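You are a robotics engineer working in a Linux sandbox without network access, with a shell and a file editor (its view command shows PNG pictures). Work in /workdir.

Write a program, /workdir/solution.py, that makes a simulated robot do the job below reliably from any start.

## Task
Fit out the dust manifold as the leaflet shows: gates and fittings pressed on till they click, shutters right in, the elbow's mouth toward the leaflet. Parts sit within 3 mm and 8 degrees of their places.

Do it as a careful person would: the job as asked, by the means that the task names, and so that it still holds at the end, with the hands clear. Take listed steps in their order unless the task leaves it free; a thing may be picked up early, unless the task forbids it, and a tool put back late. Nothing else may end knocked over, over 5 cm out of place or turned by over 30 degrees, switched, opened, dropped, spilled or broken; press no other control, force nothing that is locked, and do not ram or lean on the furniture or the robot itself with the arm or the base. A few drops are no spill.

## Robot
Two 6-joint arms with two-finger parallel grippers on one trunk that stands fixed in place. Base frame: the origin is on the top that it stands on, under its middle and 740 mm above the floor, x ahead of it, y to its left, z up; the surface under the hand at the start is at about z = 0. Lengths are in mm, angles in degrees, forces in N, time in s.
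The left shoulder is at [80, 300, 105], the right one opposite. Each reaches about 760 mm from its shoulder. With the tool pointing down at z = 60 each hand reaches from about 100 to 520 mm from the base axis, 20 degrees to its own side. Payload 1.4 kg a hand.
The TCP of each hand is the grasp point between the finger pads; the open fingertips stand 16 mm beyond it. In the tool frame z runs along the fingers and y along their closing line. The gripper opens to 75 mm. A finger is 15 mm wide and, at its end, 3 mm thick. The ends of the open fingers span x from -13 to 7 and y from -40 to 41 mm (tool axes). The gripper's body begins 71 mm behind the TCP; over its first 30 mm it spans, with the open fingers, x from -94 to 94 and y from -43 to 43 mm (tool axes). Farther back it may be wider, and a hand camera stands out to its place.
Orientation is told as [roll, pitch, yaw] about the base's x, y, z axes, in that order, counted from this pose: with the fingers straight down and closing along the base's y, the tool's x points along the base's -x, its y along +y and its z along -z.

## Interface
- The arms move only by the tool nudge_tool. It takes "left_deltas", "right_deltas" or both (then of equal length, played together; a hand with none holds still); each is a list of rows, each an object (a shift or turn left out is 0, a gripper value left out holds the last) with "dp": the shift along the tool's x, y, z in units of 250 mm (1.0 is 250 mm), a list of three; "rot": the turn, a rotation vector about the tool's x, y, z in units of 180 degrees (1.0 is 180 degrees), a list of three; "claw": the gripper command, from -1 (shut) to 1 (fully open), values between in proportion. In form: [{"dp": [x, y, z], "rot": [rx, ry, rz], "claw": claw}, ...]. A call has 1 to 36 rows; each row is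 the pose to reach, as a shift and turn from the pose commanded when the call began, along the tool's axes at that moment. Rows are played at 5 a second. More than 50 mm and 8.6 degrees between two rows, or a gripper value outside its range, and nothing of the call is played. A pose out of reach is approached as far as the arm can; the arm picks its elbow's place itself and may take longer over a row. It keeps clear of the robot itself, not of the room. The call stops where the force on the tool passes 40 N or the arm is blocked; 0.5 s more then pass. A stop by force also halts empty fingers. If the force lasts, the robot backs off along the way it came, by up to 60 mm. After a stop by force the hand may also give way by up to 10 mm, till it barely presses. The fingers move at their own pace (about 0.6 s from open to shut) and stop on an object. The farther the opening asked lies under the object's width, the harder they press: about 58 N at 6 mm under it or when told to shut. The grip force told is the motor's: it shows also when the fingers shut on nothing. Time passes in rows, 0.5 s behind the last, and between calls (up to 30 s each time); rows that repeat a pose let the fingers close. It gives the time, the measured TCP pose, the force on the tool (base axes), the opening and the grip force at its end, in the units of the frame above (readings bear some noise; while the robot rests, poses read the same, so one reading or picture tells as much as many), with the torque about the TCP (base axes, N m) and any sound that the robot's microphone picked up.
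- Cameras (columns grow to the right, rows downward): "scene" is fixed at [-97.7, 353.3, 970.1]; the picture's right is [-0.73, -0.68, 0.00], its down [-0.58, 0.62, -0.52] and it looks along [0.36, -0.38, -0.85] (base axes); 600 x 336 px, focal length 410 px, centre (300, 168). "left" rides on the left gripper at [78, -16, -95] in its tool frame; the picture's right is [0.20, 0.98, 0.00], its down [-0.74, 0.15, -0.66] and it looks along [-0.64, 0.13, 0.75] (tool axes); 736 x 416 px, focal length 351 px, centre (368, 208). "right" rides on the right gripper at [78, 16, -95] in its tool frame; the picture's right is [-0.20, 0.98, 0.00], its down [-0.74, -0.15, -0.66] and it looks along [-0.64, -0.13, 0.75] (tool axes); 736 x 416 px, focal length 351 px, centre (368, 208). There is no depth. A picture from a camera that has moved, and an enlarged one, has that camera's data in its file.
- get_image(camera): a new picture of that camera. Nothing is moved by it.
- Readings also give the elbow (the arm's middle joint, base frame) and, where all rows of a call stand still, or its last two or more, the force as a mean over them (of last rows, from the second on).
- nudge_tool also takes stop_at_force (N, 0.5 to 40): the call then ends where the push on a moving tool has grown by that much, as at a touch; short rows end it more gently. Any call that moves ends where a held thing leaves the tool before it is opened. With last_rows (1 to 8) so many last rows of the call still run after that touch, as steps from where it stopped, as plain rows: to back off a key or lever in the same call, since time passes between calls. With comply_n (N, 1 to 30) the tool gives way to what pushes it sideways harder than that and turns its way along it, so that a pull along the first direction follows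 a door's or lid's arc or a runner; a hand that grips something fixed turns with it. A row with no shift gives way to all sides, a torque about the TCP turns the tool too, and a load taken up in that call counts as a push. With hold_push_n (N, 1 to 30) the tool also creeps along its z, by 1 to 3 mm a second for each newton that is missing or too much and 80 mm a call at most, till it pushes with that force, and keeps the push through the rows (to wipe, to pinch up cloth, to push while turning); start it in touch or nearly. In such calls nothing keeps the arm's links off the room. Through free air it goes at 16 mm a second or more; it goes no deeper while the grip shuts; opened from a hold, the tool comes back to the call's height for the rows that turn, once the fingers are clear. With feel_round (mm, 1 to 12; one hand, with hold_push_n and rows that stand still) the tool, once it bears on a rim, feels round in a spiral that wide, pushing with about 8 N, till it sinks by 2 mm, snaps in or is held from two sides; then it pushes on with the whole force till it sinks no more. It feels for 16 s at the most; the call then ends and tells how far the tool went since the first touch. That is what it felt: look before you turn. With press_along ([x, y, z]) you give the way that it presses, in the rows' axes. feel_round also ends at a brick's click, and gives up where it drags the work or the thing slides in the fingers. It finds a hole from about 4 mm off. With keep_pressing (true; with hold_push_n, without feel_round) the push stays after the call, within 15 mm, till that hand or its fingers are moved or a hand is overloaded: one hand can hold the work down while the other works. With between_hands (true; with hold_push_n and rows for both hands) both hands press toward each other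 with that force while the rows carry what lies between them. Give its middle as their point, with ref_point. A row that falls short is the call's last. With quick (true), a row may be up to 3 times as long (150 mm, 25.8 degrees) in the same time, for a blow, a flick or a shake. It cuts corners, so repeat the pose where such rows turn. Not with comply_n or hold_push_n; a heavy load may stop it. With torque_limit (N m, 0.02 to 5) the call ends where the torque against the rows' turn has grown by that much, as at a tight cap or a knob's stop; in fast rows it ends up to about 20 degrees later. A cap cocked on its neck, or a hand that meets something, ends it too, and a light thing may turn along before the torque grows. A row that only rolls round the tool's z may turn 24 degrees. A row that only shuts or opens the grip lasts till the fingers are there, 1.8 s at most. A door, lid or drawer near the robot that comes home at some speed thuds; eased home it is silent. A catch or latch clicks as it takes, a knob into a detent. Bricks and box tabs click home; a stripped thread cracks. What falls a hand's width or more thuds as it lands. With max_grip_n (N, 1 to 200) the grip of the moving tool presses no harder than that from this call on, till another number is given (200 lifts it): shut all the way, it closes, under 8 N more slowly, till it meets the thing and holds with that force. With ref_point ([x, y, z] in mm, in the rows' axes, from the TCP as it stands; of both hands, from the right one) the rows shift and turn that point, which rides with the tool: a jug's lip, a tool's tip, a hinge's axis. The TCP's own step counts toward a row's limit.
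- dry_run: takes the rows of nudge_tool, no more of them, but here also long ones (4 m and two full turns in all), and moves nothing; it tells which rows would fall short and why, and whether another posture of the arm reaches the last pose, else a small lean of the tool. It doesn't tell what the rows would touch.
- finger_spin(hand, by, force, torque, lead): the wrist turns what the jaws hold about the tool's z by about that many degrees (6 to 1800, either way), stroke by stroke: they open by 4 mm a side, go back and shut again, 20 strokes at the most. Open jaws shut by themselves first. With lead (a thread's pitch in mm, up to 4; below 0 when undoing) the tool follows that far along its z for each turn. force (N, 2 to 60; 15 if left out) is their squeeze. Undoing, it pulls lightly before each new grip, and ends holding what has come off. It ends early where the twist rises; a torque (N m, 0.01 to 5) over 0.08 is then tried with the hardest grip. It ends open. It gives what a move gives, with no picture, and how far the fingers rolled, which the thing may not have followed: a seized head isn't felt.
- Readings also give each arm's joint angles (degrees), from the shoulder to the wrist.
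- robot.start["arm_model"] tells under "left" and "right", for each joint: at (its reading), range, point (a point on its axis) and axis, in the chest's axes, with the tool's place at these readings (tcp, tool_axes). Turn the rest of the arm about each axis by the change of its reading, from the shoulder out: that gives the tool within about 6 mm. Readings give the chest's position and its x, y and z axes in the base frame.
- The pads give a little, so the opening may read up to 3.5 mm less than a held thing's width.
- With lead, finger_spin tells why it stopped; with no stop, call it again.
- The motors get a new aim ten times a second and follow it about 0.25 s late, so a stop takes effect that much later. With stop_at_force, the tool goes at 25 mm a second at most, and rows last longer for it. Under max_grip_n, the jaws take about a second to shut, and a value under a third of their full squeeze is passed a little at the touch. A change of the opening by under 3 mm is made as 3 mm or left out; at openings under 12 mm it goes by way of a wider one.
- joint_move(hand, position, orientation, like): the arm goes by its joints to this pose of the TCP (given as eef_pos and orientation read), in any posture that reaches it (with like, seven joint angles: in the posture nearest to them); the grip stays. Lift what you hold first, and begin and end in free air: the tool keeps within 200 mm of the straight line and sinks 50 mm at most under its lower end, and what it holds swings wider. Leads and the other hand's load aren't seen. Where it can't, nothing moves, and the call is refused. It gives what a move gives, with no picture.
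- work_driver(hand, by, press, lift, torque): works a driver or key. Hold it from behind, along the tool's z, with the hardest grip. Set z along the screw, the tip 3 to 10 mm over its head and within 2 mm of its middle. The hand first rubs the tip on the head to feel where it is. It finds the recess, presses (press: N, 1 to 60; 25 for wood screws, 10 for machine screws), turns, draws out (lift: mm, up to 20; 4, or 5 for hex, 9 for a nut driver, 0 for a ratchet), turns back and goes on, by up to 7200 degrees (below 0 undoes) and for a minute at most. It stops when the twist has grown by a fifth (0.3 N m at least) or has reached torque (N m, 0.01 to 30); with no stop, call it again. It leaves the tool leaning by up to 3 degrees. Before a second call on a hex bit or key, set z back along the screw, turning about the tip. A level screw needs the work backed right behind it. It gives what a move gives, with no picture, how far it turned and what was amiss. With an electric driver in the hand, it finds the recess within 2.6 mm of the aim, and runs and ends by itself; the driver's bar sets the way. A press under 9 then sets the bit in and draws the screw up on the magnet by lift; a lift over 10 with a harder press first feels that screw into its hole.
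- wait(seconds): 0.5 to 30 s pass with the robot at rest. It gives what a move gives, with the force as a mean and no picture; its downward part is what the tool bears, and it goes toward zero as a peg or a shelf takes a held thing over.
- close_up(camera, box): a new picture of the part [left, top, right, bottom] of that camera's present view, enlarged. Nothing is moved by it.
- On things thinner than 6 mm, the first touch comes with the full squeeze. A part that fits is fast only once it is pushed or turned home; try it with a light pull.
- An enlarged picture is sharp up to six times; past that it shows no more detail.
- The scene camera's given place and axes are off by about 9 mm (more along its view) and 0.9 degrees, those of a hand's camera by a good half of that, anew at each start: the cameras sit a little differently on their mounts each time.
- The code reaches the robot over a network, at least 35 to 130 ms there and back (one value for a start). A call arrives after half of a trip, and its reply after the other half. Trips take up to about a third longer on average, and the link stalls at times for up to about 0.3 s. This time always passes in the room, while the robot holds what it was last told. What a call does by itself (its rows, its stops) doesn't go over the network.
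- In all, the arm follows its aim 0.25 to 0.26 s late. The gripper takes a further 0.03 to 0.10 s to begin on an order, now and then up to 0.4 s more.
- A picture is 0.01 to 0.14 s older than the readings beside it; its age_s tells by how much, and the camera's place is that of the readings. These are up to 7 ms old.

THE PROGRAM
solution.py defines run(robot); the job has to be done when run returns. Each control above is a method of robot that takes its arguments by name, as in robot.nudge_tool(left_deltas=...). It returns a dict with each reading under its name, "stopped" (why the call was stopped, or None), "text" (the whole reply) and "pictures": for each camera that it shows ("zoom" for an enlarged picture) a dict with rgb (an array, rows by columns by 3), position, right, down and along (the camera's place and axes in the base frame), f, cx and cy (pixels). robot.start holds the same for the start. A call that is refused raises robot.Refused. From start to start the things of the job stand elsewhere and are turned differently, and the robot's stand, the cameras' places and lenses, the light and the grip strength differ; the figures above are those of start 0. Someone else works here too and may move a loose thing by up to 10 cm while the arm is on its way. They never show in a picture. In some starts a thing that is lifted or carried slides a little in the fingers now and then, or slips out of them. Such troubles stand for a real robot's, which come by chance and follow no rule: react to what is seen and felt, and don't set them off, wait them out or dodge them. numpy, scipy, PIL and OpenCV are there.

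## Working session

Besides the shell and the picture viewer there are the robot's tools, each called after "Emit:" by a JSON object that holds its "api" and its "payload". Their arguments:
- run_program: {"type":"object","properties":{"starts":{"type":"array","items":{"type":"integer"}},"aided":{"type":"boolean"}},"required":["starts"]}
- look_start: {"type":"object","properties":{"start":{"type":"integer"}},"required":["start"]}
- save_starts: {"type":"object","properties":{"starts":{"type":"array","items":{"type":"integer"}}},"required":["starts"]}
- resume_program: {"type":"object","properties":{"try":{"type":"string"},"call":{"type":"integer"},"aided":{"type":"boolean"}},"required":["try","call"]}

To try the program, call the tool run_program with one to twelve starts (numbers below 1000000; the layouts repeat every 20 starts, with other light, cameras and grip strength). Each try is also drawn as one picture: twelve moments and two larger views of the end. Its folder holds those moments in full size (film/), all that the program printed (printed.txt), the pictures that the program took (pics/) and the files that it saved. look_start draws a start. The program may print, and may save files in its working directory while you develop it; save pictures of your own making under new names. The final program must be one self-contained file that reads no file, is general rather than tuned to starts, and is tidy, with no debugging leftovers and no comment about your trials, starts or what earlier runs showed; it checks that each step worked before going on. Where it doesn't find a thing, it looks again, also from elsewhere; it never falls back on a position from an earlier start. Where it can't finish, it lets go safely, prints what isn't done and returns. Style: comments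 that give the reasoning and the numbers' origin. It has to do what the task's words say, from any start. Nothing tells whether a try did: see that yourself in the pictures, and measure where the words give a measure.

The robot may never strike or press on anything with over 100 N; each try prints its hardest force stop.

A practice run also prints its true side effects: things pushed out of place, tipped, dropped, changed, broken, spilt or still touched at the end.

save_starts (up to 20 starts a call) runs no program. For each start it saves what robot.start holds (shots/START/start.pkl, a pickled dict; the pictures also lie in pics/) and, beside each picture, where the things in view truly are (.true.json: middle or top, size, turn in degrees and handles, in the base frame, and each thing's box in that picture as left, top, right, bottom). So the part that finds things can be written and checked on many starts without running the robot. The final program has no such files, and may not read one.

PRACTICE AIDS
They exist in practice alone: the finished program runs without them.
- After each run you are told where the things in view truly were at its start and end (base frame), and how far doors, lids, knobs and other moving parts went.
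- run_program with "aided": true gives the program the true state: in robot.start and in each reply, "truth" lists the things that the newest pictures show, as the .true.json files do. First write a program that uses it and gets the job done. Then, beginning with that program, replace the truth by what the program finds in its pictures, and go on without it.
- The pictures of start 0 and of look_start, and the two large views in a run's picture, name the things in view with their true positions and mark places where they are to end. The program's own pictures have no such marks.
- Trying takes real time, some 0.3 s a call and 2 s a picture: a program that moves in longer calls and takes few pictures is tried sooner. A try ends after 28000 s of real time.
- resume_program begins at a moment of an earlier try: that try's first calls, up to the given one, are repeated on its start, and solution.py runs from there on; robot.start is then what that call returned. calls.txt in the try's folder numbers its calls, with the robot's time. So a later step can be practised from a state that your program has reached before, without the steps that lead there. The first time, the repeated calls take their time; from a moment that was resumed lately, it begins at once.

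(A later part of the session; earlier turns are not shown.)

```bash
cd /workdir && wc -l s/*.py && cat s/00_head.py s/50_arm.py
```

```text
    10 s/00_head.py
   190 s/10_geometry.py
    83 s/20_mesh.py
    64 s/30_gripper.py
   192 s/35_things.py
   193 s/40_vision.py
    66 s/45_manifold.py
   107 s/47_parts.py
   319 s/50_arm.py
   181 s/60_table.py
   202 s/70_scout.py
   146 s/80_plan.py
   306 s/85_work.py
    87 s/90_run.py
  2146 total
"""Fits out the dust manifold: four gates, four shutters, and then the elbow, reducer, cuff and cap.

The arms are soft and their readings are degrees off, so all that has to be exact is measured in
the hands' pictures, by fitting meshes of the things to the edges there:
  1. Each camera is shown the manifold from several postures, which calibrates its arm.
  2. The table is searched for the parts, and a series of grips is planned for each.
  3. A part is brought to its seat with both in one picture. It is then pressed harder and harder
     till it clicks or, if it is a shutter, slid in lightly and looked at afterwards.
A step that doesn't come off is a setback: the hand is freed, and the job goes on from what is seen.
"""
# ---------------------------------------------------------------------------------------------
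# Driving one arm. Its joints are soft and sticky, and its readings are off by some degrees.

class Setback(Exception):
    """A step didn't come off; the job is taken up again from what can be seen."""


class Hopeless(Exception):
    """The job cannot go on."""


STIFFNESS = np.radians([80, 80, 80, 10, 10, 10]) * 1000     # N mm per degree, from pressing on the table
GIVE = np.array([0.35, 0.06, 0.05, 0.07, 0.1, 0.1])         # how much of a joint's lag hides in its gears
LEAST_RUN = np.array([0.4, 0.7, 0.9, 0.9, 0.9, 0.9])        # degrees; about two jumps of a sticking joint
SHUT = 2.0                                                  # empty fingers hide least of the picture like this
EMPTY = 6.0                                                 # fingers shut further than this hold nothing
GENTLE, FIRM = 12, 200                                      # N; the pads would flick a part that slips from a firm grip far off
LEVER = np.array([7.5, 7.5, 6.0, 4.2, 2.9, 1.0])            # mm at the fingertips per degree, roughly


class Arm:
    """Joint angles q are the true ones: the readings, corrected by the offsets that the cameras find."""

    def __init__(self, robot, name):
        self.robot, self.name, self.side = robot, name, 1 if name == 'left' else -1
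        self.offset = np.zeros(6)
        self.friction = np.array([0.45, 1.45, 1.1, 0.9, 0.85, 0.8])     # degrees by which a moving joint lags
        self.sag = np.array([0, -0.3, -0.1, 0, 0, 0])                   # and by which it hangs off its command
        self.aim, self.adrift = None, True                              # the commanded angles; whether they're only guessed
        self.part = self.grip = None                                    # what it holds, and its pose in the tool
        self.way_out = None                                             # a shift that frees it from a seat
        self.sounds, self.heard_pop_at = '', None
        self.partner = None
        self.read(robot.start)
        picture = robot.start['pictures'][name]
        axes = np.c_[picture['right'], picture['down'], picture['along']]
        camera = shift(*picture['position']) @ twist(np.r_[0, 0, 0, rotvec(axes)], np.zeros(3))
        self.mount, self.lens = inv(self.tool) @ camera, View(picture, camera)

    def read(self, reply):
        # The joints are read to a tenth of a degree; the tool's pose is finer in place, and is blended in.
        a, side = reply[self.name + '_joint angles'], self.side
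        read = np.array([-side * a[0], a[1], a[3], a[4], side * (a[5] - 90), side * a[6]])
        roll, pitch, yaw = reply[self.name + '_orientation']
        tool, noise = shift(*reply[self.name + '_eef_pos']) @ rz(yaw) @ ry(pitch) @ rx(roll) @ DOWN, np.repeat([3, 1.3], 3)
        J = jacobian(side, read, tool[:3, 3]) / noise[:, None]
        read += np.linalg.solve(J.T @ J + np.eye(6), J.T @ (between(tool_pose(side, read), tool) / noise))
        self.lag = np.zeros(6) if self.aim is None else self.aim - read
        self.bare = read - GIVE * np.r_[np.clip(self.lag[0], -0.6, 0.6), self.lag[1:]]
        self.opening, self.force = reply[self.name + '_grip_width'], np.array(reply[self.name + '_wrist_force'])

    def note(self, reply):
        """Take in the reply to a move. After a stop the robot takes the measured poses for the commands, of both arms."""
        self.read(reply)
        for arm in (self, self.partner) if 'now the measured one' in str(reply['stopped']) else ():
            arm.aim = None
            arm.read(reply)
            arm.aim, arm.adrift = arm.bare, True
        self.sounds += str(reply.get('heard', ''))
        if 'pop' in str(reply.get('heard')):
            self.heard_pop_at = self.tool[:3, 3]

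    @property
    def q(self):
        return self.bare + self.offset

    @property
    def tool(self):
        return tool_pose(self.side, self.q)

    def margin(self, q):
        """How many degrees the tightest joint has left; negative out of range or out of reach."""
        read = q - self.offset
        lift, bend, pitch = np.moveaxis(np.radians(np.cumsum(read[..., 1:4], axis=-1)), -1, 0)
        # The wrist has to stay ahead of the shoulder's upright axis; 8 mm count as a degree.
        ahead = (20 + 264 * np.sin(lift) + 245 * np.sin(bend) - 60 * np.cos(bend) + 74 * np.sin(pitch) - 70) / 8
        return np.nan_to_num(np.minimum(np.minimum(read - LOWEST, HIGHEST - read).min(-1), ahead), nan=-99)

    def anchor(self, q):
        """Go by joint_move. Rows count from the commanded pose, and only this call makes that pose known."""
        aim = np.clip(q - self.offset, LOWEST + 1.5, HIGHEST - 1.5)
        T, side = tool_pose(self.side, aim), self.side
        angles = Rotation.from_matrix((T @ DOWN)[:3, :3]).as_euler('xyz', degrees=True)
        like = np.array([-side * aim[0], aim[1], 0, aim[2], aim[3], 90 + side * aim[4], side * aim[5]])
        try:
            reply = self.robot.joint_move(hand=self.name, position=T[:3, 3].tolist(), orientation=angles.tolist(), like=like.tolist())
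        except self.robot.Refused:
            return False
        self.aim, self.adrift = None if reply['stopped'] else aim, bool(reply['stopped'])
        self.note(reply)
        return not self.adrift

    def shove(self, step):
        """Shift the hand by this vector from wherever it is commanded to be."""
        count = int(norm(step) / 15) + 1
        rows = [{'dp': (step @ self.tool[:3, :3] / 250 * k / count).tolist()} for k in range(1, count + 1)]
        self.aim, self.adrift = None, True
        self.note(self.robot.nudge_tool(**{self.name + '_deltas': rows + rows[-1:]}))

    def wake(self, q):
        """Rise from the starting pose, go to q, and find the camera's mount against two backgrounds."""
        mounts = [self.find_mount()]
        for _ in range(3):
            self.shove(35 * UP)
            if self.anchor(q):
                break
        else:
            raise Hopeless(f'the {self.name} arm does not get to its waiting place')
        self.mount = max(mounts + [self.find_mount()], key=lambda found: found[1])[0]
        self.set_opening(SHUT)

    def play(self, aims, opening=None, **options):
        """Send commanded joint angles as rows."""
        aims = np.clip(aims, LOWEST + 0.5, HIGHEST - 0.5)
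        while len(aims):
            steps = inv(tool_pose(self.side, self.aim)) @ tool_pose(self.side, aims[:36])
            # Near half a turn a rotation vector flips over, so each call stays well short of that.
            count = max(1, np.argmax(np.r_[norm(rotvec(steps)), 999] > 120))
            rows = [{'dp': (T[:3, 3] / 250).tolist(), 'rot': (rotvec(T) / 180).tolist()} for T in steps[:count]]
            if opening is not None:
                rows = [dict(row, claw=float(np.clip(opening / 37.5 - 1, -1, 1))) for row in rows]
            try:
                reply = self.robot.nudge_tool(**{self.name + '_deltas': rows}, **options)
            except self.robot.Refused as refusal:
                raise Setback(f'a move of the {self.name} arm was refused: {refusal}')
            trouble = reply['stopped'] or next((key for key in reply if 'out of reach' in key), None)
            self.aim, aims = None if trouble else aims[count - 1], aims[count:]
            self.adrift |= bool(trouble)
            self.note(reply)
            if trouble and (self.aim is None or len(aims) or 'blocked' not in trouble):
                raise Setback(f'the {self.name} arm was stopped: {trouble}')

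    def set_opening(self, opening):
        self.play([self.aim] * 5, opening, max_grip_n=FIRM)

    def squeeze(self, force):
        self.play([self.aim] * 8, 0, max_grip_n=force)

    def leads(self, path, pace):
        """Commands for going through these joint angles, each joint led by as much as friction holds it back."""
        aims, way = [], np.zeros(6)
        for start, end in zip([self.q] + list(path[:-1]), path):
            way = np.where(np.abs(end - start) * LEVER > 0.15, np.sign(end - start), way)
            # The shoulder's friction grows with its load, that is with the reach.
            reach = norm(links(self.side, end)[3][:2, 3] - (60, 300 * self.side))
            lead = self.sag + way * self.friction * (1, reach / 400, 1, 1, 1, 1) - self.offset
            aims += [np.where(way != 0, q + lead, self.aim) for q in spaced(self.side, start, end, pace, pace / 4.3)[1:]]
        return aims, way

    def sweep(self, aims, pace=48):
        """Send the commands in rows of at most pace mm, and let the arm come to rest."""
        rows = [row for start, end in zip([self.aim] + aims[:-1], aims) for row in spaced(self.side, start, end, pace, 8.4)[1:]]
        self.play(rows + rows[-1:] * 2)

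    def follow(self, path, pace=30, learn=True):
        before, (aims, way) = self.q, self.leads(path, pace)
        self.sweep(aims)
        if learn:
            # A joint that was sent a fair way shows by its miss how much lead it needs in this posture.
            miss = np.clip(path[-1] - self.q, -1, 1) * ((path[-1] - before) * way > 0.6 * LEAST_RUN)
            self.sag = np.clip(self.sag + 0.55 * miss, -1.5, 1.5)
            self.friction = np.clip(self.friction + 0.22 * miss * way, 0.2, 2.6)

    def press(self, T, force, sway=0.0):
        """Go to T and lead the command so far beyond it that the fingertips would push with this force there.

        With sway, circle so many mm round T all the while: that works a tip down a chamfer on which it sticks.
        """
        path = self.line(T, 6)
        if sway:
            ring = circle(sway, 0, 4)[:, :2] @ np.linalg.svd(force[None])[2][1:]
            path = np.r_[path, joint_angles(self.side, shift(*np.r_[ring, ring, ring[:1]].T) @ T), path[-1:]]
        aims = self.leads(path, 9)[0]
        beyond = np.degrees(jacobian(self.side, path[-1], apply(T, (0, 0, 8)))[:3].T @ force) / STIFFNESS
        self.sweep([aim + beyond for aim in aims] if sway else aims + [aims[-1] + beyond], pace=12)

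    def relax(self):
        """Take the command back to where the arm is, so that it neither pushes nor jumps when the fingers open."""
        self.sweep([self.bare], pace=15)

    def line(self, T, step=12):
        """Joint angles along the straight way to the tool pose T."""
        start = self.tool
        change = between(start, T)
        count = int(max(norm(change[:3]) / step, norm(change[3:]) / 4)) + 1
        path = joint_angles(self.side, np.array([twist(change * k / count, start[:3, 3]) @ start for k in range(1, count + 1)]))
        if self.margin(path).min() < -1:
            raise Setback(f'the {self.name} arm cannot reach along a straight line')
        return path

    def glide(self, T, pace=12, learn=True):
        self.follow(self.line(T, pace), pace + 5, learn)

    def run_up(self, T, back, beyond=0):
        """Come slowly at T from so far back (a vector), and go on by so many mm.

        A joint that only inches sticks and then jumps, but one that has had a run ends within a
        tenth of a degree or two. So each joint is given a run, though the way is then not quite straight.
        """
        onward = np.linspace(0, beyond, int(beyond / 2) + 1)
        start, *path = joint_angles(self.side, shift(*np.r_[[back], -np.outer(onward, unit(back))].T) @ T)
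        if self.margin(np.array([start] + path)).min() < -1:
            raise Setback(f'the {self.name} arm cannot reach along a straight line')
        way = np.sign(path[0] - start + 0.2 * np.sign(self.lag))
        start = path[0] - way * np.maximum(np.abs(path[0] - start), LEAST_RUN)
        self.follow([start], learn=False)
        self.follow(list(np.linspace(start, path[0], 8)[1:]) + path[1:], learn=not beyond)

    def settle(self, T, back, tolerance, point=(0, 0, 8), tries=4):
        """Run up to T till a point on the tool is within so many mm of its place, or twice that along the way. Gives the miss."""
        for _ in range(tries):
            self.run_up(T, back)
            miss = between(self.tool, T, point)[:3]
            dbg('   run', between(self.tool, T, point), 'lag', self.lag)
            if norm(miss - 0.5 * (miss @ unit(back)) * unit(back)) < tolerance:
                break
        return norm(miss)

    def look(self, at=None, reach=0):
        """A new picture; with a point and a reach (mm) round it, an enlarged one of that much."""
        camera = self.tool @ self.mount
        if at is None:
            picture = self.robot.get_image(camera=self.name)['pictures'][self.name]
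        else:
            c = apply(inv(camera), at)
            half = np.minimum(self.lens.f * reach / max(c[2], 50) * np.array([1.5, 0.85]), self.lens.size / 2)
            centre = np.clip(self.lens.pixels(c), half, self.lens.size - half)
            corners = np.round(np.r_[centre - half, centre + half]).astype(int).tolist()
            picture = self.robot.close_up(camera=self.name, box=corners)['pictures']['zoom']
        view = View(picture, camera)
        view.blank(gripper_skins(self.side, self.opening), self.tool)
        return view

    def lens_now(self):
        """A view without a new picture, to tell which pixels the gripper and its load leave free."""
        self.lens.pose, self.lens.blind[:] = self.mount, 0
        load = [] if self.part is None else [moved(self.grip, self.part.kind.mesh.skin)]
        self.lens.blank(gripper_skins(self.side, self.opening) + load, np.eye(4))
        return self.lens

    def find_mount(self):
        """The camera sits up to a centimetre off its given place; the open fingers show where it is."""
        view = View(self.robot.get_image(camera=self.name)['pictures'][self.name], self.mount)
        mesh, pose = Mesh(*finger_skins(self.side, self.opening), piece=1.6), np.eye(4)
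        prior, eye = np.diag([8.0, 8, 8, 0.35, 0.35, 0.35]) ** 2, self.mount[:3, 3]
        for spread in (7, 6, 5, 4, 3, 3, 2, 2, 1.5, 1, 1, 0.7, 0.5, 0.4):
            edges = Edges(view, mesh, pose, most=900)
            offset, weight, width = edges.match(pose, spread, darker=True)
            use = edges.outline & (edges.at[:, 2] > -55)
            J = edges.rates(pose, eye)
            weighted = J.T * (use * weight / width ** 2 / 3)
            pull = np.linalg.solve(prior, between(pose, np.eye(4), eye))
            pose = twist(np.linalg.solve(weighted @ J + np.linalg.inv(prior), weighted @ offset + pull), eye) @ pose
        return inv(pose) @ self.mount, weight[use].mean()


def spaced(side, start, end, mm, degrees=7.0):
    """Joint angles evenly from start to end, so close that the tool goes at most so far between two."""
    count = 1
    while True:
        path = np.linspace(start, end, count + 1)
        T = tool_pose(side, path)
        steps = inv(T[:-1]) @ T[1:]
        excess = max(norm(steps[:, :3, 3]).max() / mm, norm(rotvec(steps)).max() / degrees)
        if excess <= 1:
            return path
        count = max(count + 1, int(count * excess))


class Calibration:
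    """Finds both arms' joint offsets and the manifold's place from all the pictures that showed it.

    The manifold is screwed to the level table, so each picture of it measures the camera's pose.
    """

    def __init__(self, arms):
        self.arms, self.mounts, self.sightings = arms, None, []
        self.values = np.zeros(21)          # each arm: six offsets and its camera's tilt; the manifold: x, y, yaw
        self.doubt = np.r_[[2.5, 2, 2, 3, 3, 3, 0.25, 0.25, 0.25] * 2, 1e4, 1e4, 1e3]

    @property
    def manifold(self):
        return shift(self.values[18], self.values[19], 0) @ rz(self.values[20])

    def count(self, arm):
        return sum(self.arms[s[0]] is arm for s in self.sightings)

    def add(self, arm, fit):
        if not self.sightings:
            self.mounts = [each.mount for each in self.arms]
            self.values[18:] = fit.pose[0, 3], fit.pose[1, 3], heading(fit.pose[:3, 0])
        noise = 3 * np.linalg.inv(fit.firmness + 1e-3 * np.eye(6))
        self.sightings.append((self.arms.index(arm), arm.bare, inv(fit.view.pose) @ fit.pose, noise))
        for softness in (1e4, 200, 25, 25):
            self.improve(softness)
        for k, each in enumerate(self.arms):
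            each.offset, each.mount = self.values[9 * k:9 * k + 6].copy(), self.mount(k)

    def mount(self, k):
        return twist(np.r_[0, 0, 0, self.values[9 * k + 6:9 * k + 9]], np.zeros(3)) @ self.mounts[k]

    def improve(self, softness):
        A, b = np.diag(self.doubt ** -2), -self.values / self.doubt ** 2
        for k, bare, seen, noise in self.sightings:
            side, q = self.arms[k].side, bare + self.values[9 * k:9 * k + 6]
            tool = tool_pose(side, q)
            pose = tool @ self.mount(k) @ seen
            point, miss = apply(pose, (0, 0, DECK)), between(pose, self.manifold, (0, 0, DECK))
            J = np.zeros((6, 21))
            J[:, 9 * k:9 * k + 6] = by_joint = jacobian(side, q, point)
            J[:, 9 * k + 6:9 * k + 9] = np.r_[np.radians(np.cross(tool[:3, :3].T, point - tool[:3, 3])).T, tool[:3, :3]]
            J[[0, 1, 5], [18, 19, 20]] = -1
            # Play and flex leave about a tenth of a degree in each joint; sightings far off count for less.
            weight = np.linalg.inv(noise + 0.1 ** 2 * by_joint @ by_joint.T)
            weight /= 1 + miss @ weight @ miss / softness
            A, b = A + J.T @ weight @ J, b + J.T @ weight @ miss
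        self.values += np.linalg.solve(A, b)
```

```bash
cd /workdir && cat s/60_table.py s/70_scout.py
```

```text
# ---------------------------------------------------------------------------------------------
# What stands on the table, and ways for the arms past it.

HOME = np.array([25.0, -15, 85, 75, 0, 0])      # high and drawn in, the hand over the table's near corner
TRUNK = [drum(60, 0, 80), box(-260, 30, -35, 35, 0, 800), box(-260, 30, -60, 60, 150, 800)]
MANIFOLD = [box(-42, 42, -185, 185, 0, DECK), box(-58.4, 58.4, -185, 185, 0, 10), box(-26, 26, -230, -185, 0, DECK)]
LEAFLET = [box(-3, 150, -214, 214, -80, 310)]
ANY_LEAFLET = placed(shift(72, 0, 0) @ ry(30), [box(0, 130, -285, 285, -60, 335)])      # until it is found
# Round the manifold's part of the bench: the wall, and other people's work to the right and to the left.
SURROUNDINGS = [box(300, 400, -1200, 1200, 0, 900), box(-240, 110, -1200, -495, 0, 22), box(-330, 300, -1200, -665, 0, 300),
                box(-330, 300, 630, 1200, 0, 30), box(-330, 300, 820, 1200, 0, 300)]
UNSEEN = [box(430, 900, -520, 400, 0, 290), box(0, 900, -700, 700, 0, 70)]         # until the manifold is found
CRUISE, BERTH = 65.0, 18.0                      # least height and clearance on the way from place to place


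class Part:
    """A part of the job. Loose, it has a pose, or None while that isn't known; fitted, it has a seat on the manifold."""

    def __init__(self, kind, colour, ports):
        self.kind, self.colour, self.ports = kind, colour, ports        # the ports that it may go to
        self.move = self.seat = self.pose = self.last_place = None      # the move is the one that fitted it
        self.failed = []                                                # grips that didn't come off
        self.upset = False                                              # whether it may have fallen over
        self.forget()

    @property
    def fitted(self):
        return self.seat is not None

    @property
    def port(self):
        return self.move.port if self.fitted else None

    def forget(self):
        if self.pose is not None:
            self.last_place, self.upset = apply(self.pose, self.kind.mesh.middle), True
        self.pose, self.merit = None, 0.0           # the merit tells how well the pictures bear out the pose
        self.doubt_facing()

    def doubt_facing(self):
        """Of parts as they were laid out only a gate needs a close look, for its slot."""
        self.facing_known = len(self.kind.lookalikes) == 1 or not (self.upset or self.kind.name == 'gate')

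    def __str__(self):
        return f'{self.colour} {self.kind.name}'


class Table:
    def __init__(self, arms, calibration, parts):
        self.arms, self.calibration, self.parts = arms, calibration, parts
        self.leaflet, self.random = ANY_LEAFLET, np.random.default_rng(0)
        arms[0].partner, arms[1].partner = arms[::-1]

    @property
    def manifold(self):
        return self.calibration.manifold

    def pose_of(self, part):
        return self.manifold @ part.seat if part.fitted else part.pose

    def at_port(self, colour):
        return [part for part in self.parts if part.port == colour]

    def loose(self):
        return [part for part in self.parts if not part.fitted and all(arm.part is not part for arm in self.arms)]

    def standing(self, without=()):
        there = [part for part in self.parts if part.fitted] + [part for part in self.loose() if part.pose is not None]
        return [part for part in there if part not in without]

    def fixtures(self):
        if not self.calibration.sightings:
            return TRUNK + UNSEEN
        collars = [solid for colour in PORTS for solid in placed(port(colour), [drum(24.7, 0, RING)])]
        return TRUNK + placed(self.manifold, MANIFOLD + collars + self.leaflet + SURROUNDINGS)

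    def part_solids(self, without=()):
        return [solid for part in self.standing(without) for solid in placed(self.pose_of(part), part.kind.solids)]

    def solids(self, arm, without=(), parked=False):
        """All that this arm could meet; parked tells that the other arm will have gone home by then."""
        other = arm.partner
        near, far = arm_solids(other.side, home(other) if parked else other.q)
        return self.fixtures() + near + far + self.part_solids(without)

    def gaps(self, arm, qs, hand, solids, floor=0.0):
        """At each of these joint angles, how far the arm and the balls on its hand stay from everything."""
        qs = np.atleast_2d(qs)
        riding = carried(tool_pose(arm.side, qs), hand)
        balls = np.concatenate([riding, arm_balls(arm.side, qs)], axis=1)
        own = [clearance(arm_solids(arm.side, q)[0], r).min() for q, r in zip(qs, riding)]
        balls[..., 3] += max(0, 24 - 8 * self.calibration.count(arm))       # uncalibrated, it may be centimetres off
        return np.min([clearance(solids, balls).min(1), (balls[..., 2] - balls[..., 3]).min(1) - floor, own], axis=0)

    def route(self, arm, goal, berth):
        """Joint angles to pass on the way to goal: up, across and down again. None if there is no way."""
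        hand, solids, start = hand_balls(arm), self.solids(arm), arm.q

        def clear(a, b, least=berth, floor=CRUISE - BERTH):
            return self.gaps(arm, spaced(arm.side, a, b, 14), hand, solids, floor).min() >= least

        def ways_up(q):
            # Turning the shoulder alone lifts the hand nearly straight, and never runs the wrist into its stop.
            least = min(self.gaps(arm, q, hand, solids)[0], 8) - 1.5
            radius = max(norm(tool_pose(arm.side, q)[:2, 3] - (60, 300 * arm.side)), 200)
            ups = [q - (0, np.degrees(rise / radius), 0, 0, 0, 0) for rise in (0, 35, 70, 110, 170)]
            others = [q + self.random.normal((0, -6, -10, 0, 0, 0), (6, 8, 10, 12, 8, 8)) for _ in range(30)]
            usable = (up for up in ups + others if arm.margin(up) > -2 and clear(up, up) and clear(q, up, least, 0))
            return list(itertools.islice(usable, 4))

        if norm(between(arm.tool, tool_pose(arm.side, goal))[:3]) < 60 and np.abs(goal - start).max() < 25:
            if clear(start, goal, min(self.gaps(arm, [start, goal], hand, solids).min(), 8) - 1.5, 0):
                return [goal]
        def drop(route):
            qs = np.concatenate([np.linspace(a, b, 5) for a, b in zip(route, route[1:])])
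            return carried(tool_pose(arm.side, qs), hand)[..., 2].min(1).max() + 15 * len(route)

        leaving, arriving = ways_up(start), ways_up(goal)
        pairs = sorted(itertools.product(range(len(leaving)), range(len(arriving))), key=sum)
        routes = [[leaving[i], arriving[j]] for i, j in pairs]
        # Detours lead round the front of things at the same height, or anywhere higher up.
        for a, b in routes[:4] * 12:
            aside = shift(*self.random.normal((-70, 0, 10), (50, 70, 15)))
            routes.append([a, joint_angles(arm.side, aside @ tool_pose(arm.side, (a + b) / 2)), b])
        for a, b in routes[:len(pairs)] * 3:
            routes.append([a, (a + b) / 2 + self.random.normal((0, -15, -5, 0, 0, 0), (15, 15, 20, 20, 20, 20)), b])
        routes = [route for route in routes if len(route) == 2 or arm.margin(route[1]) > 3]
        # A load is carried as low as can be, for it may slip out, and bounces the farther the higher it was.
        for route in routes if arm.part is None else sorted(routes, key=drop):
            if all(clear(a, b) for a, b in zip(route, route[1:])):
                return route + [goal]
        return None

    def go(self, arm, goal):
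        """Move there if there is a way; the narrower, the slower. The arm halts at bends, for its lag would cut them."""
        for berth in (BERTH, BERTH / 2):
            route = self.route(arm, goal, berth)
            for q in route or []:
                if norm((q - arm.q) * LEVER) > 4:
                    arm.follow([q], 30 * berth / BERTH, learn=False)
            if route:
                return True
        return False

    def lookouts(self, arm, targets, distances, steepest=90, flattest=45, count=2500):
        """Joint angles, drawn at random, that turn the camera to one of the targets from a safe place."""
        def draw(low, high):
            return self.random.uniform(low, high, count)
        at = targets[self.random.integers(len(targets), size=count)]
        # The gripper fills the picture's lower middle, so the target is put 12 degrees over the centre.
        camera = (shift(*at.T) @ rz(draw(-180, 180)) @ ry(90 - draw(flattest, steepest)) @ rx(180) @ rz(draw(-180, 180))
                  @ shift(0, 0, -draw(*distances)) @ rx(-12))
        tools = camera @ inv(arm.mount)
        qs = joint_angles(arm.side, tools)
        inside = (np.abs(tools[:, 1, 3]) < 580) & (tools[:, 0, 3] > 90) & (tools[:, 2, 3] > CRUISE + 25)
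        # The robot halts an arm that nears the other's shoulder, or is nearly stretched or folded.
        apart = norm(tools[:, :2, 3] - (60, -300 * arm.side)) > 260
        return qs[inside & apart & (arm.margin(qs) > 4) & (np.abs(qs[:, 4]) < 60) & (np.abs(qs[:, 2] - 88) < 50)]

    def in_sight(self, arm, qs, points, reach=0.0, solids=None):
        """Which points the camera would show from each of qs, with reach mm of the table round them."""
        cameras = tool_pose(arm.side, qs) @ arm.mount
        lens, seen = arm.lens_now(), True
        for step in [(0, 0, 0)] + [(reach, 0, 0), (-reach, 0, 0), (0, reach, 0), (0, -reach, 0)] * (reach > 0):
            c = apply(inv(cameras), points + step)
            seen = seen & (c[..., 2] > 60) & lens.shows(lens.pixels(c))
        if solids is not None:
            for row, q, camera in zip(seen, qs, cameras):
                row[row] = ~screened(solids + arm_solids(arm.side, q)[0], camera[:3, 3], points[row])
        return seen


def home(arm):
    return HOME * (arm.side, 1, 1, 1, 1, 1)


def hand_balls(arm):
    balls = gripper_balls(arm.side, arm.opening)
    return balls if arm.part is None else np.r_[balls, carried(arm.grip, arm.part.kind.balls)]


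# ---------------------------------------------------------------------------------------------
# Looking round: first for the manifold, which also calibrates the arms, then for the parts.

LEAST_MERIT, SURE_MERIT = 0.4, 0.62     # wood and shadows reach about 0.4, parts in plain view 0.6 to 1.2


def grid(x0, x1, y0, y1, step, z=0.0):
    return lattice(np.arange(x0, x1 + 1, step), np.arange(y0, y1 + 1, step), z)


class Scout(Table):
    def __init__(self, arms, parts):
        super().__init__(arms, Calibration(arms), parts)
        self.mesh, self.sightings = manifold_mesh(), []

    def go_home(self, arm):
        if norm((arm.q - home(arm)) * LEVER) > 40 and not self.go(arm, home(arm)):
            raise Setback(f'the {arm.name} arm finds no way home')

    def go_to_best(self, arm, qs, merits):
        """Move to the best of these joint angles that is clear of everything and has a way to it."""
        self.go_home(arm.partner)
        hand, solids = hand_balls(arm), self.solids(arm)
        order = [i for i in np.argsort(-merits)[:60] if merits[i] > 0]
        roomy = (qs[i] for i in order if self.gaps(arm, qs[i], hand, solids, CRUISE - BERTH)[0] > BERTH + 12)
        return any(self.go(arm, q) for q in itertools.islice(roomy, 6))

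    def calibrate(self):
        """Show the manifold to each camera from several postures, as unlike each other as can be."""
        places = grid(380, 470, -300, 150, 45)          # where it may stand: ahead, within both arms' reach
        rows = (places[:, None] + COLLARS).reshape(-1, 3)
        untried = np.ones(len(places))
        for arm in self.arms * 6:
            qs = self.lookouts(arm, places, (360, 520), flattest=40)
            whole = self.covers(arm, qs, rows, farthest=580).reshape(len(qs), -1, 4).all(2)
            if self.go_to_best(arm, qs, whole @ untried) and self.sight_manifold(arm):
                break
            untried[self.covers(arm, arm.q[None], rows, farthest=580).reshape(-1, 4).all(1)] *= 0.1
        else:
            raise Hopeless('the manifold was not found')
        for arm in self.arms:
            tried = [s[1] for s in self.calibration.sightings if self.arms[s[0]] is arm] or [home(arm)]
            while self.calibration.count(arm) < 5 and len(tried) < 12:
                collars = apply(self.manifold, COLLARS)
                qs = self.lookouts(arm, collars[1:3], (230, 440), flattest=38, count=5000)
                qs = qs[self.in_sight(arm, qs, collars, 45, placed(self.manifold, self.leaflet)).all(1)]
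                unlike = norm((qs[:, None] - np.array(tried)) * (1, 1, 1, 1, 1, 0.5)).min(1)
                far = norm((tool_pose(arm.side, qs) @ arm.mount)[:, :3, 3] - collars.mean(0))
                if self.go_to_best(arm, qs, unlike / far):
                    self.sight_manifold(arm)
                tried.append(arm.q)
            if self.calibration.count(arm) < 3:
                raise Hopeless(f'the {arm.name} camera could not be calibrated')
        self.leaflet = placed(find_leaflet(self.sightings), LEAFLET)

    def sight_manifold(self, arm):
        fit = find_manifold(arm.look(), self.mesh)
        if fit and fit.score > 0.33:
            self.calibration.add(arm, fit)
            self.sightings.append(fit)
            return True
        return False

    def search(self, parts):
        """Look over the table for these parts, first where they were last, till they are found or all has been seen."""
        cells = apply(self.manifold, grid(-480, 240, -480, 560, 40, 15.0))
        cells = cells[clearance(self.fixed_ground(), np.c_[cells, np.zeros(len(cells))]) > 20]
        worth = np.ones(len(cells))
        for part in parts:
            if part.last_place is not None:
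                worth += 40 * np.exp(-(norm((cells - part.last_place)[:, :2]) / 110) ** 2)
        for _ in range(16):
            if all(part.merit > SURE_MERIT for part in parts) or worth.sum() < 4:
                break
            offers = []
            for arm in self.arms:
                qs = self.lookouts(arm, cells[self.random.choice(len(cells), 300, p=worth / worth.sum())], (280, 430), flattest=55)
                qs = qs[np.argsort(-(self.covers(arm, qs, cells) @ worth))[:60]]
                merits = self.covers(arm, qs, cells, self.solids(arm, self.loose(), parked=True)) @ worth
                offers.append((merits.max(initial=0) * (1 if norm(arm.q - home(arm)) < 10 else 1.5), arm, qs, merits))
            _, arm, qs, merits = max(offers, key=lambda offer: offer[0])
            if self.go_to_best(arm, qs, merits):
                self.notice(arm, arm.look())
                shown = self.covers(arm, arm.q[None], cells, self.solids(arm, self.loose()))[0]
                worth[shown] = np.maximum(worth[shown] / 5 - 1, 0)

    def fixed_ground(self):
        feet = [solid for arm in self.arms for solid in arm_solids(arm.side, home(arm))[0][:2]]
        return self.fixtures() + feet

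    def covers(self, arm, qs, cells, solids=None, farthest=520):
        """Which cells the camera would show whole, from near enough and steeply enough to tell the parts."""
        sight = (tool_pose(arm.side, qs) @ arm.mount)[:, None, :3, 3] - cells
        return self.in_sight(arm, qs, cells, 40, solids) & (norm(sight) < farthest) & (sight[..., 2] > 0.6 * norm(sight))

    def sight_parts(self, arm, view):
        """The loose parts that a picture shows, as (kind, colour, fit), the surest first."""
        loose, eye = self.loose(), view.pose[:3, 3]
        uv = np.dstack(np.meshgrid(*(np.arange(2.0, size, 4) for size in view.size)))
        ground = view.on_level(uv.reshape(-1, 2), 10).reshape(uv.shape[:2] + (3,))
        free = view.shows(uv) & (norm(ground - eye) < 640) & (eye[2] > 0.3 * norm(ground - eye))
        free[free] = ~screened(self.solids(arm, loose) + arm_solids(arm.side, arm.q)[0], eye, ground[free])
        if free.sum() < 400:
            return []
        tints, found = Tints(view, uv[free]), []
        free = cv2.resize(free.astype(np.uint8), view.size.tolist(), interpolation=cv2.INTER_NEAREST) & (view.blind == 0)
        for colour, kind in {part.colour: part.kind for part in loose}.items():
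            evidence = (2 * tints.masks[colour].astype(np.float32) - 1) * free
            for seed in seeds(view, evidence > 0):
                fit = identify(view, tints, evidence, seed, kind, colour, kind.laid_out)
                if kind.upsets and any(part.upset for part in loose if part.colour == colour):
                    fallen = identify(view, tints, evidence, seed, kind, colour, kind.upsets)
                    fit = fallen if fallen and (not fit or fallen.merit > 1.17 * fit.merit) else fit
                if fit and fit.merit > LEAST_MERIT:
                    found.append((kind, colour, fit))
        kept = []
        for kind, colour, fit in sorted(found, key=lambda sight: -sight[2].merit):
            if all(norm(apply(fit.pose, kind.mesh.middle) - apply(f.pose, k.mesh.middle)) > 38 for k, _, f in kept):
                kept.append((kind, colour, fit))
        return kept

    def notice(self, arm, view):
        """Bring the loose parts' poses up to date with a picture. Tells which parts it showed."""
        seen, strangers = [], []
        for kind, colour, fit in self.sight_parts(arm, view):
            same = [part for part in self.loose() if part.colour == colour and part not in seen and part.pose is not None
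                    and norm(between(part.pose, fit.pose, kind.mesh.middle)[:3]) < 30]
            if same:
                self.revise(same[0], fit)
                seen.append(same[0])
            else:
                strangers.append((colour, fit))
        for part in self.standing(seen):
            middle = apply(self.pose_of(part), part.kind.mesh.middle)
            if not part.fitted and self.covers(arm, arm.q[None], middle[None], self.solids(arm, [part]))[0, 0]:
                part.merit /= 2
                if part.merit < 0.25:
                    part.forget()
        for colour, fit in strangers:
            part = min((part for part in self.loose() if part.colour == colour and part not in seen),
                       key=lambda part: part.merit, default=None)
            if part and fit.merit > part.merit:
                part.forget()
                self.revise(part, fit)
                seen.append(part)
        return seen

    def revise(self, part, fit):
        """Take over a new fit of a part, unless it is a poor one that disagrees with a better."""
        alike = None if part.pose is None else lookalike(part.kind, fit.pose, part.pose, 15, 15)
        if alike is not None:
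            part.pose, part.merit = alike if part.facing_known else fit.pose, max(part.merit, fit.merit)
        elif fit.merit > min(part.merit, SURE_MERIT):
            part.forget()
            part.pose, part.merit = fit.pose, fit.merit

    def visit(self, point, without, merit, *ranges):
        """Bring whichever camera can get the better view to look at a point; merit rates the camera's places. Gives the arm."""
        offers = []
        for arm in self.arms:
            qs = self.lookouts(arm, point[None], *ranges, count=6000)
            qs = qs[self.in_sight(arm, qs, point[None], 45, self.solids(arm, without, parked=True))[:, 0]]
            merits = merit((tool_pose(arm.side, qs) @ arm.mount)[:, :3, 3])
            offers.append((merits.max(initial=0) + 0.1 * (norm(arm.q - home(arm)) > 10), arm, qs, merits))
        return next((arm for _, arm, qs, merits in sorted(offers, key=lambda offer: -offer[0]) if self.go_to_best(arm, qs, merits)), None)

    def inspect(self, part):
        """Look low and close at a gate's sides, or at a round part's ends, till it shows which way round it lies."""
        middle = part.kind.mesh.middle
        for quarter in (0, 0, 90, 0, 90):
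            def squarely(eyes):
                eyes = apply(inv(part.pose @ rz(quarter)), eyes) - middle
                return np.abs(unit(eyes)[:, 2 * part.kind.is_round]) - norm(eyes) / 1000
            arm = self.visit(apply(part.pose, middle), [part], squarely, (170, 420), 55, 22)
            if arm:
                self.notice(arm, arm.look())
                if part.pose is None:
                    raise Setback(f'the {part} is not where it was')
                self.find_facing(part, arm.look(apply(part.pose, middle), 50))
            if part.facing_known:
                return
        part.forget()
        raise Setback(f'it cannot be made out which way round the {part} lies')

    def find_facing(self, part, view):
        """Choose among a part's lookalikes. A gate's slot is in one of its two shorter sides; the other is plain."""
        poses = [pose for pose in part.pose @ part.kind.lookalikes if part.upset or pose[2, 2] > 0]
        fits = [best_fit(view, part.kind.mesh, pose, (4, 4, 3, 2, 2, 5), (2, 1.3, 0.9, 0.6, 0.4), hops=1) for pose in poses]
        fit = max(fits, key=lambda f: f.support)
        dbg('slot', part, np.int_([f.support for f in fits]), f'{fit.quality:.2f}', view.n)
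        show(view, 'facing', [(part.kind.mesh, fit.pose)])
        if fit.quality < POOR:
            return
        if part.kind.is_round:
            part.pose, part.facing_known = fit.pose, True
            return
        pose = fit.pose @ rz(180 * (apply(inv(fit.pose), view.pose[:3, 3])[0] > 0))
        lines = slot_lines(view, pose)
        if lines is not None:
            part.pose, part.facing_known = pose if lines > 0.11 else pose @ rz(180), True
```

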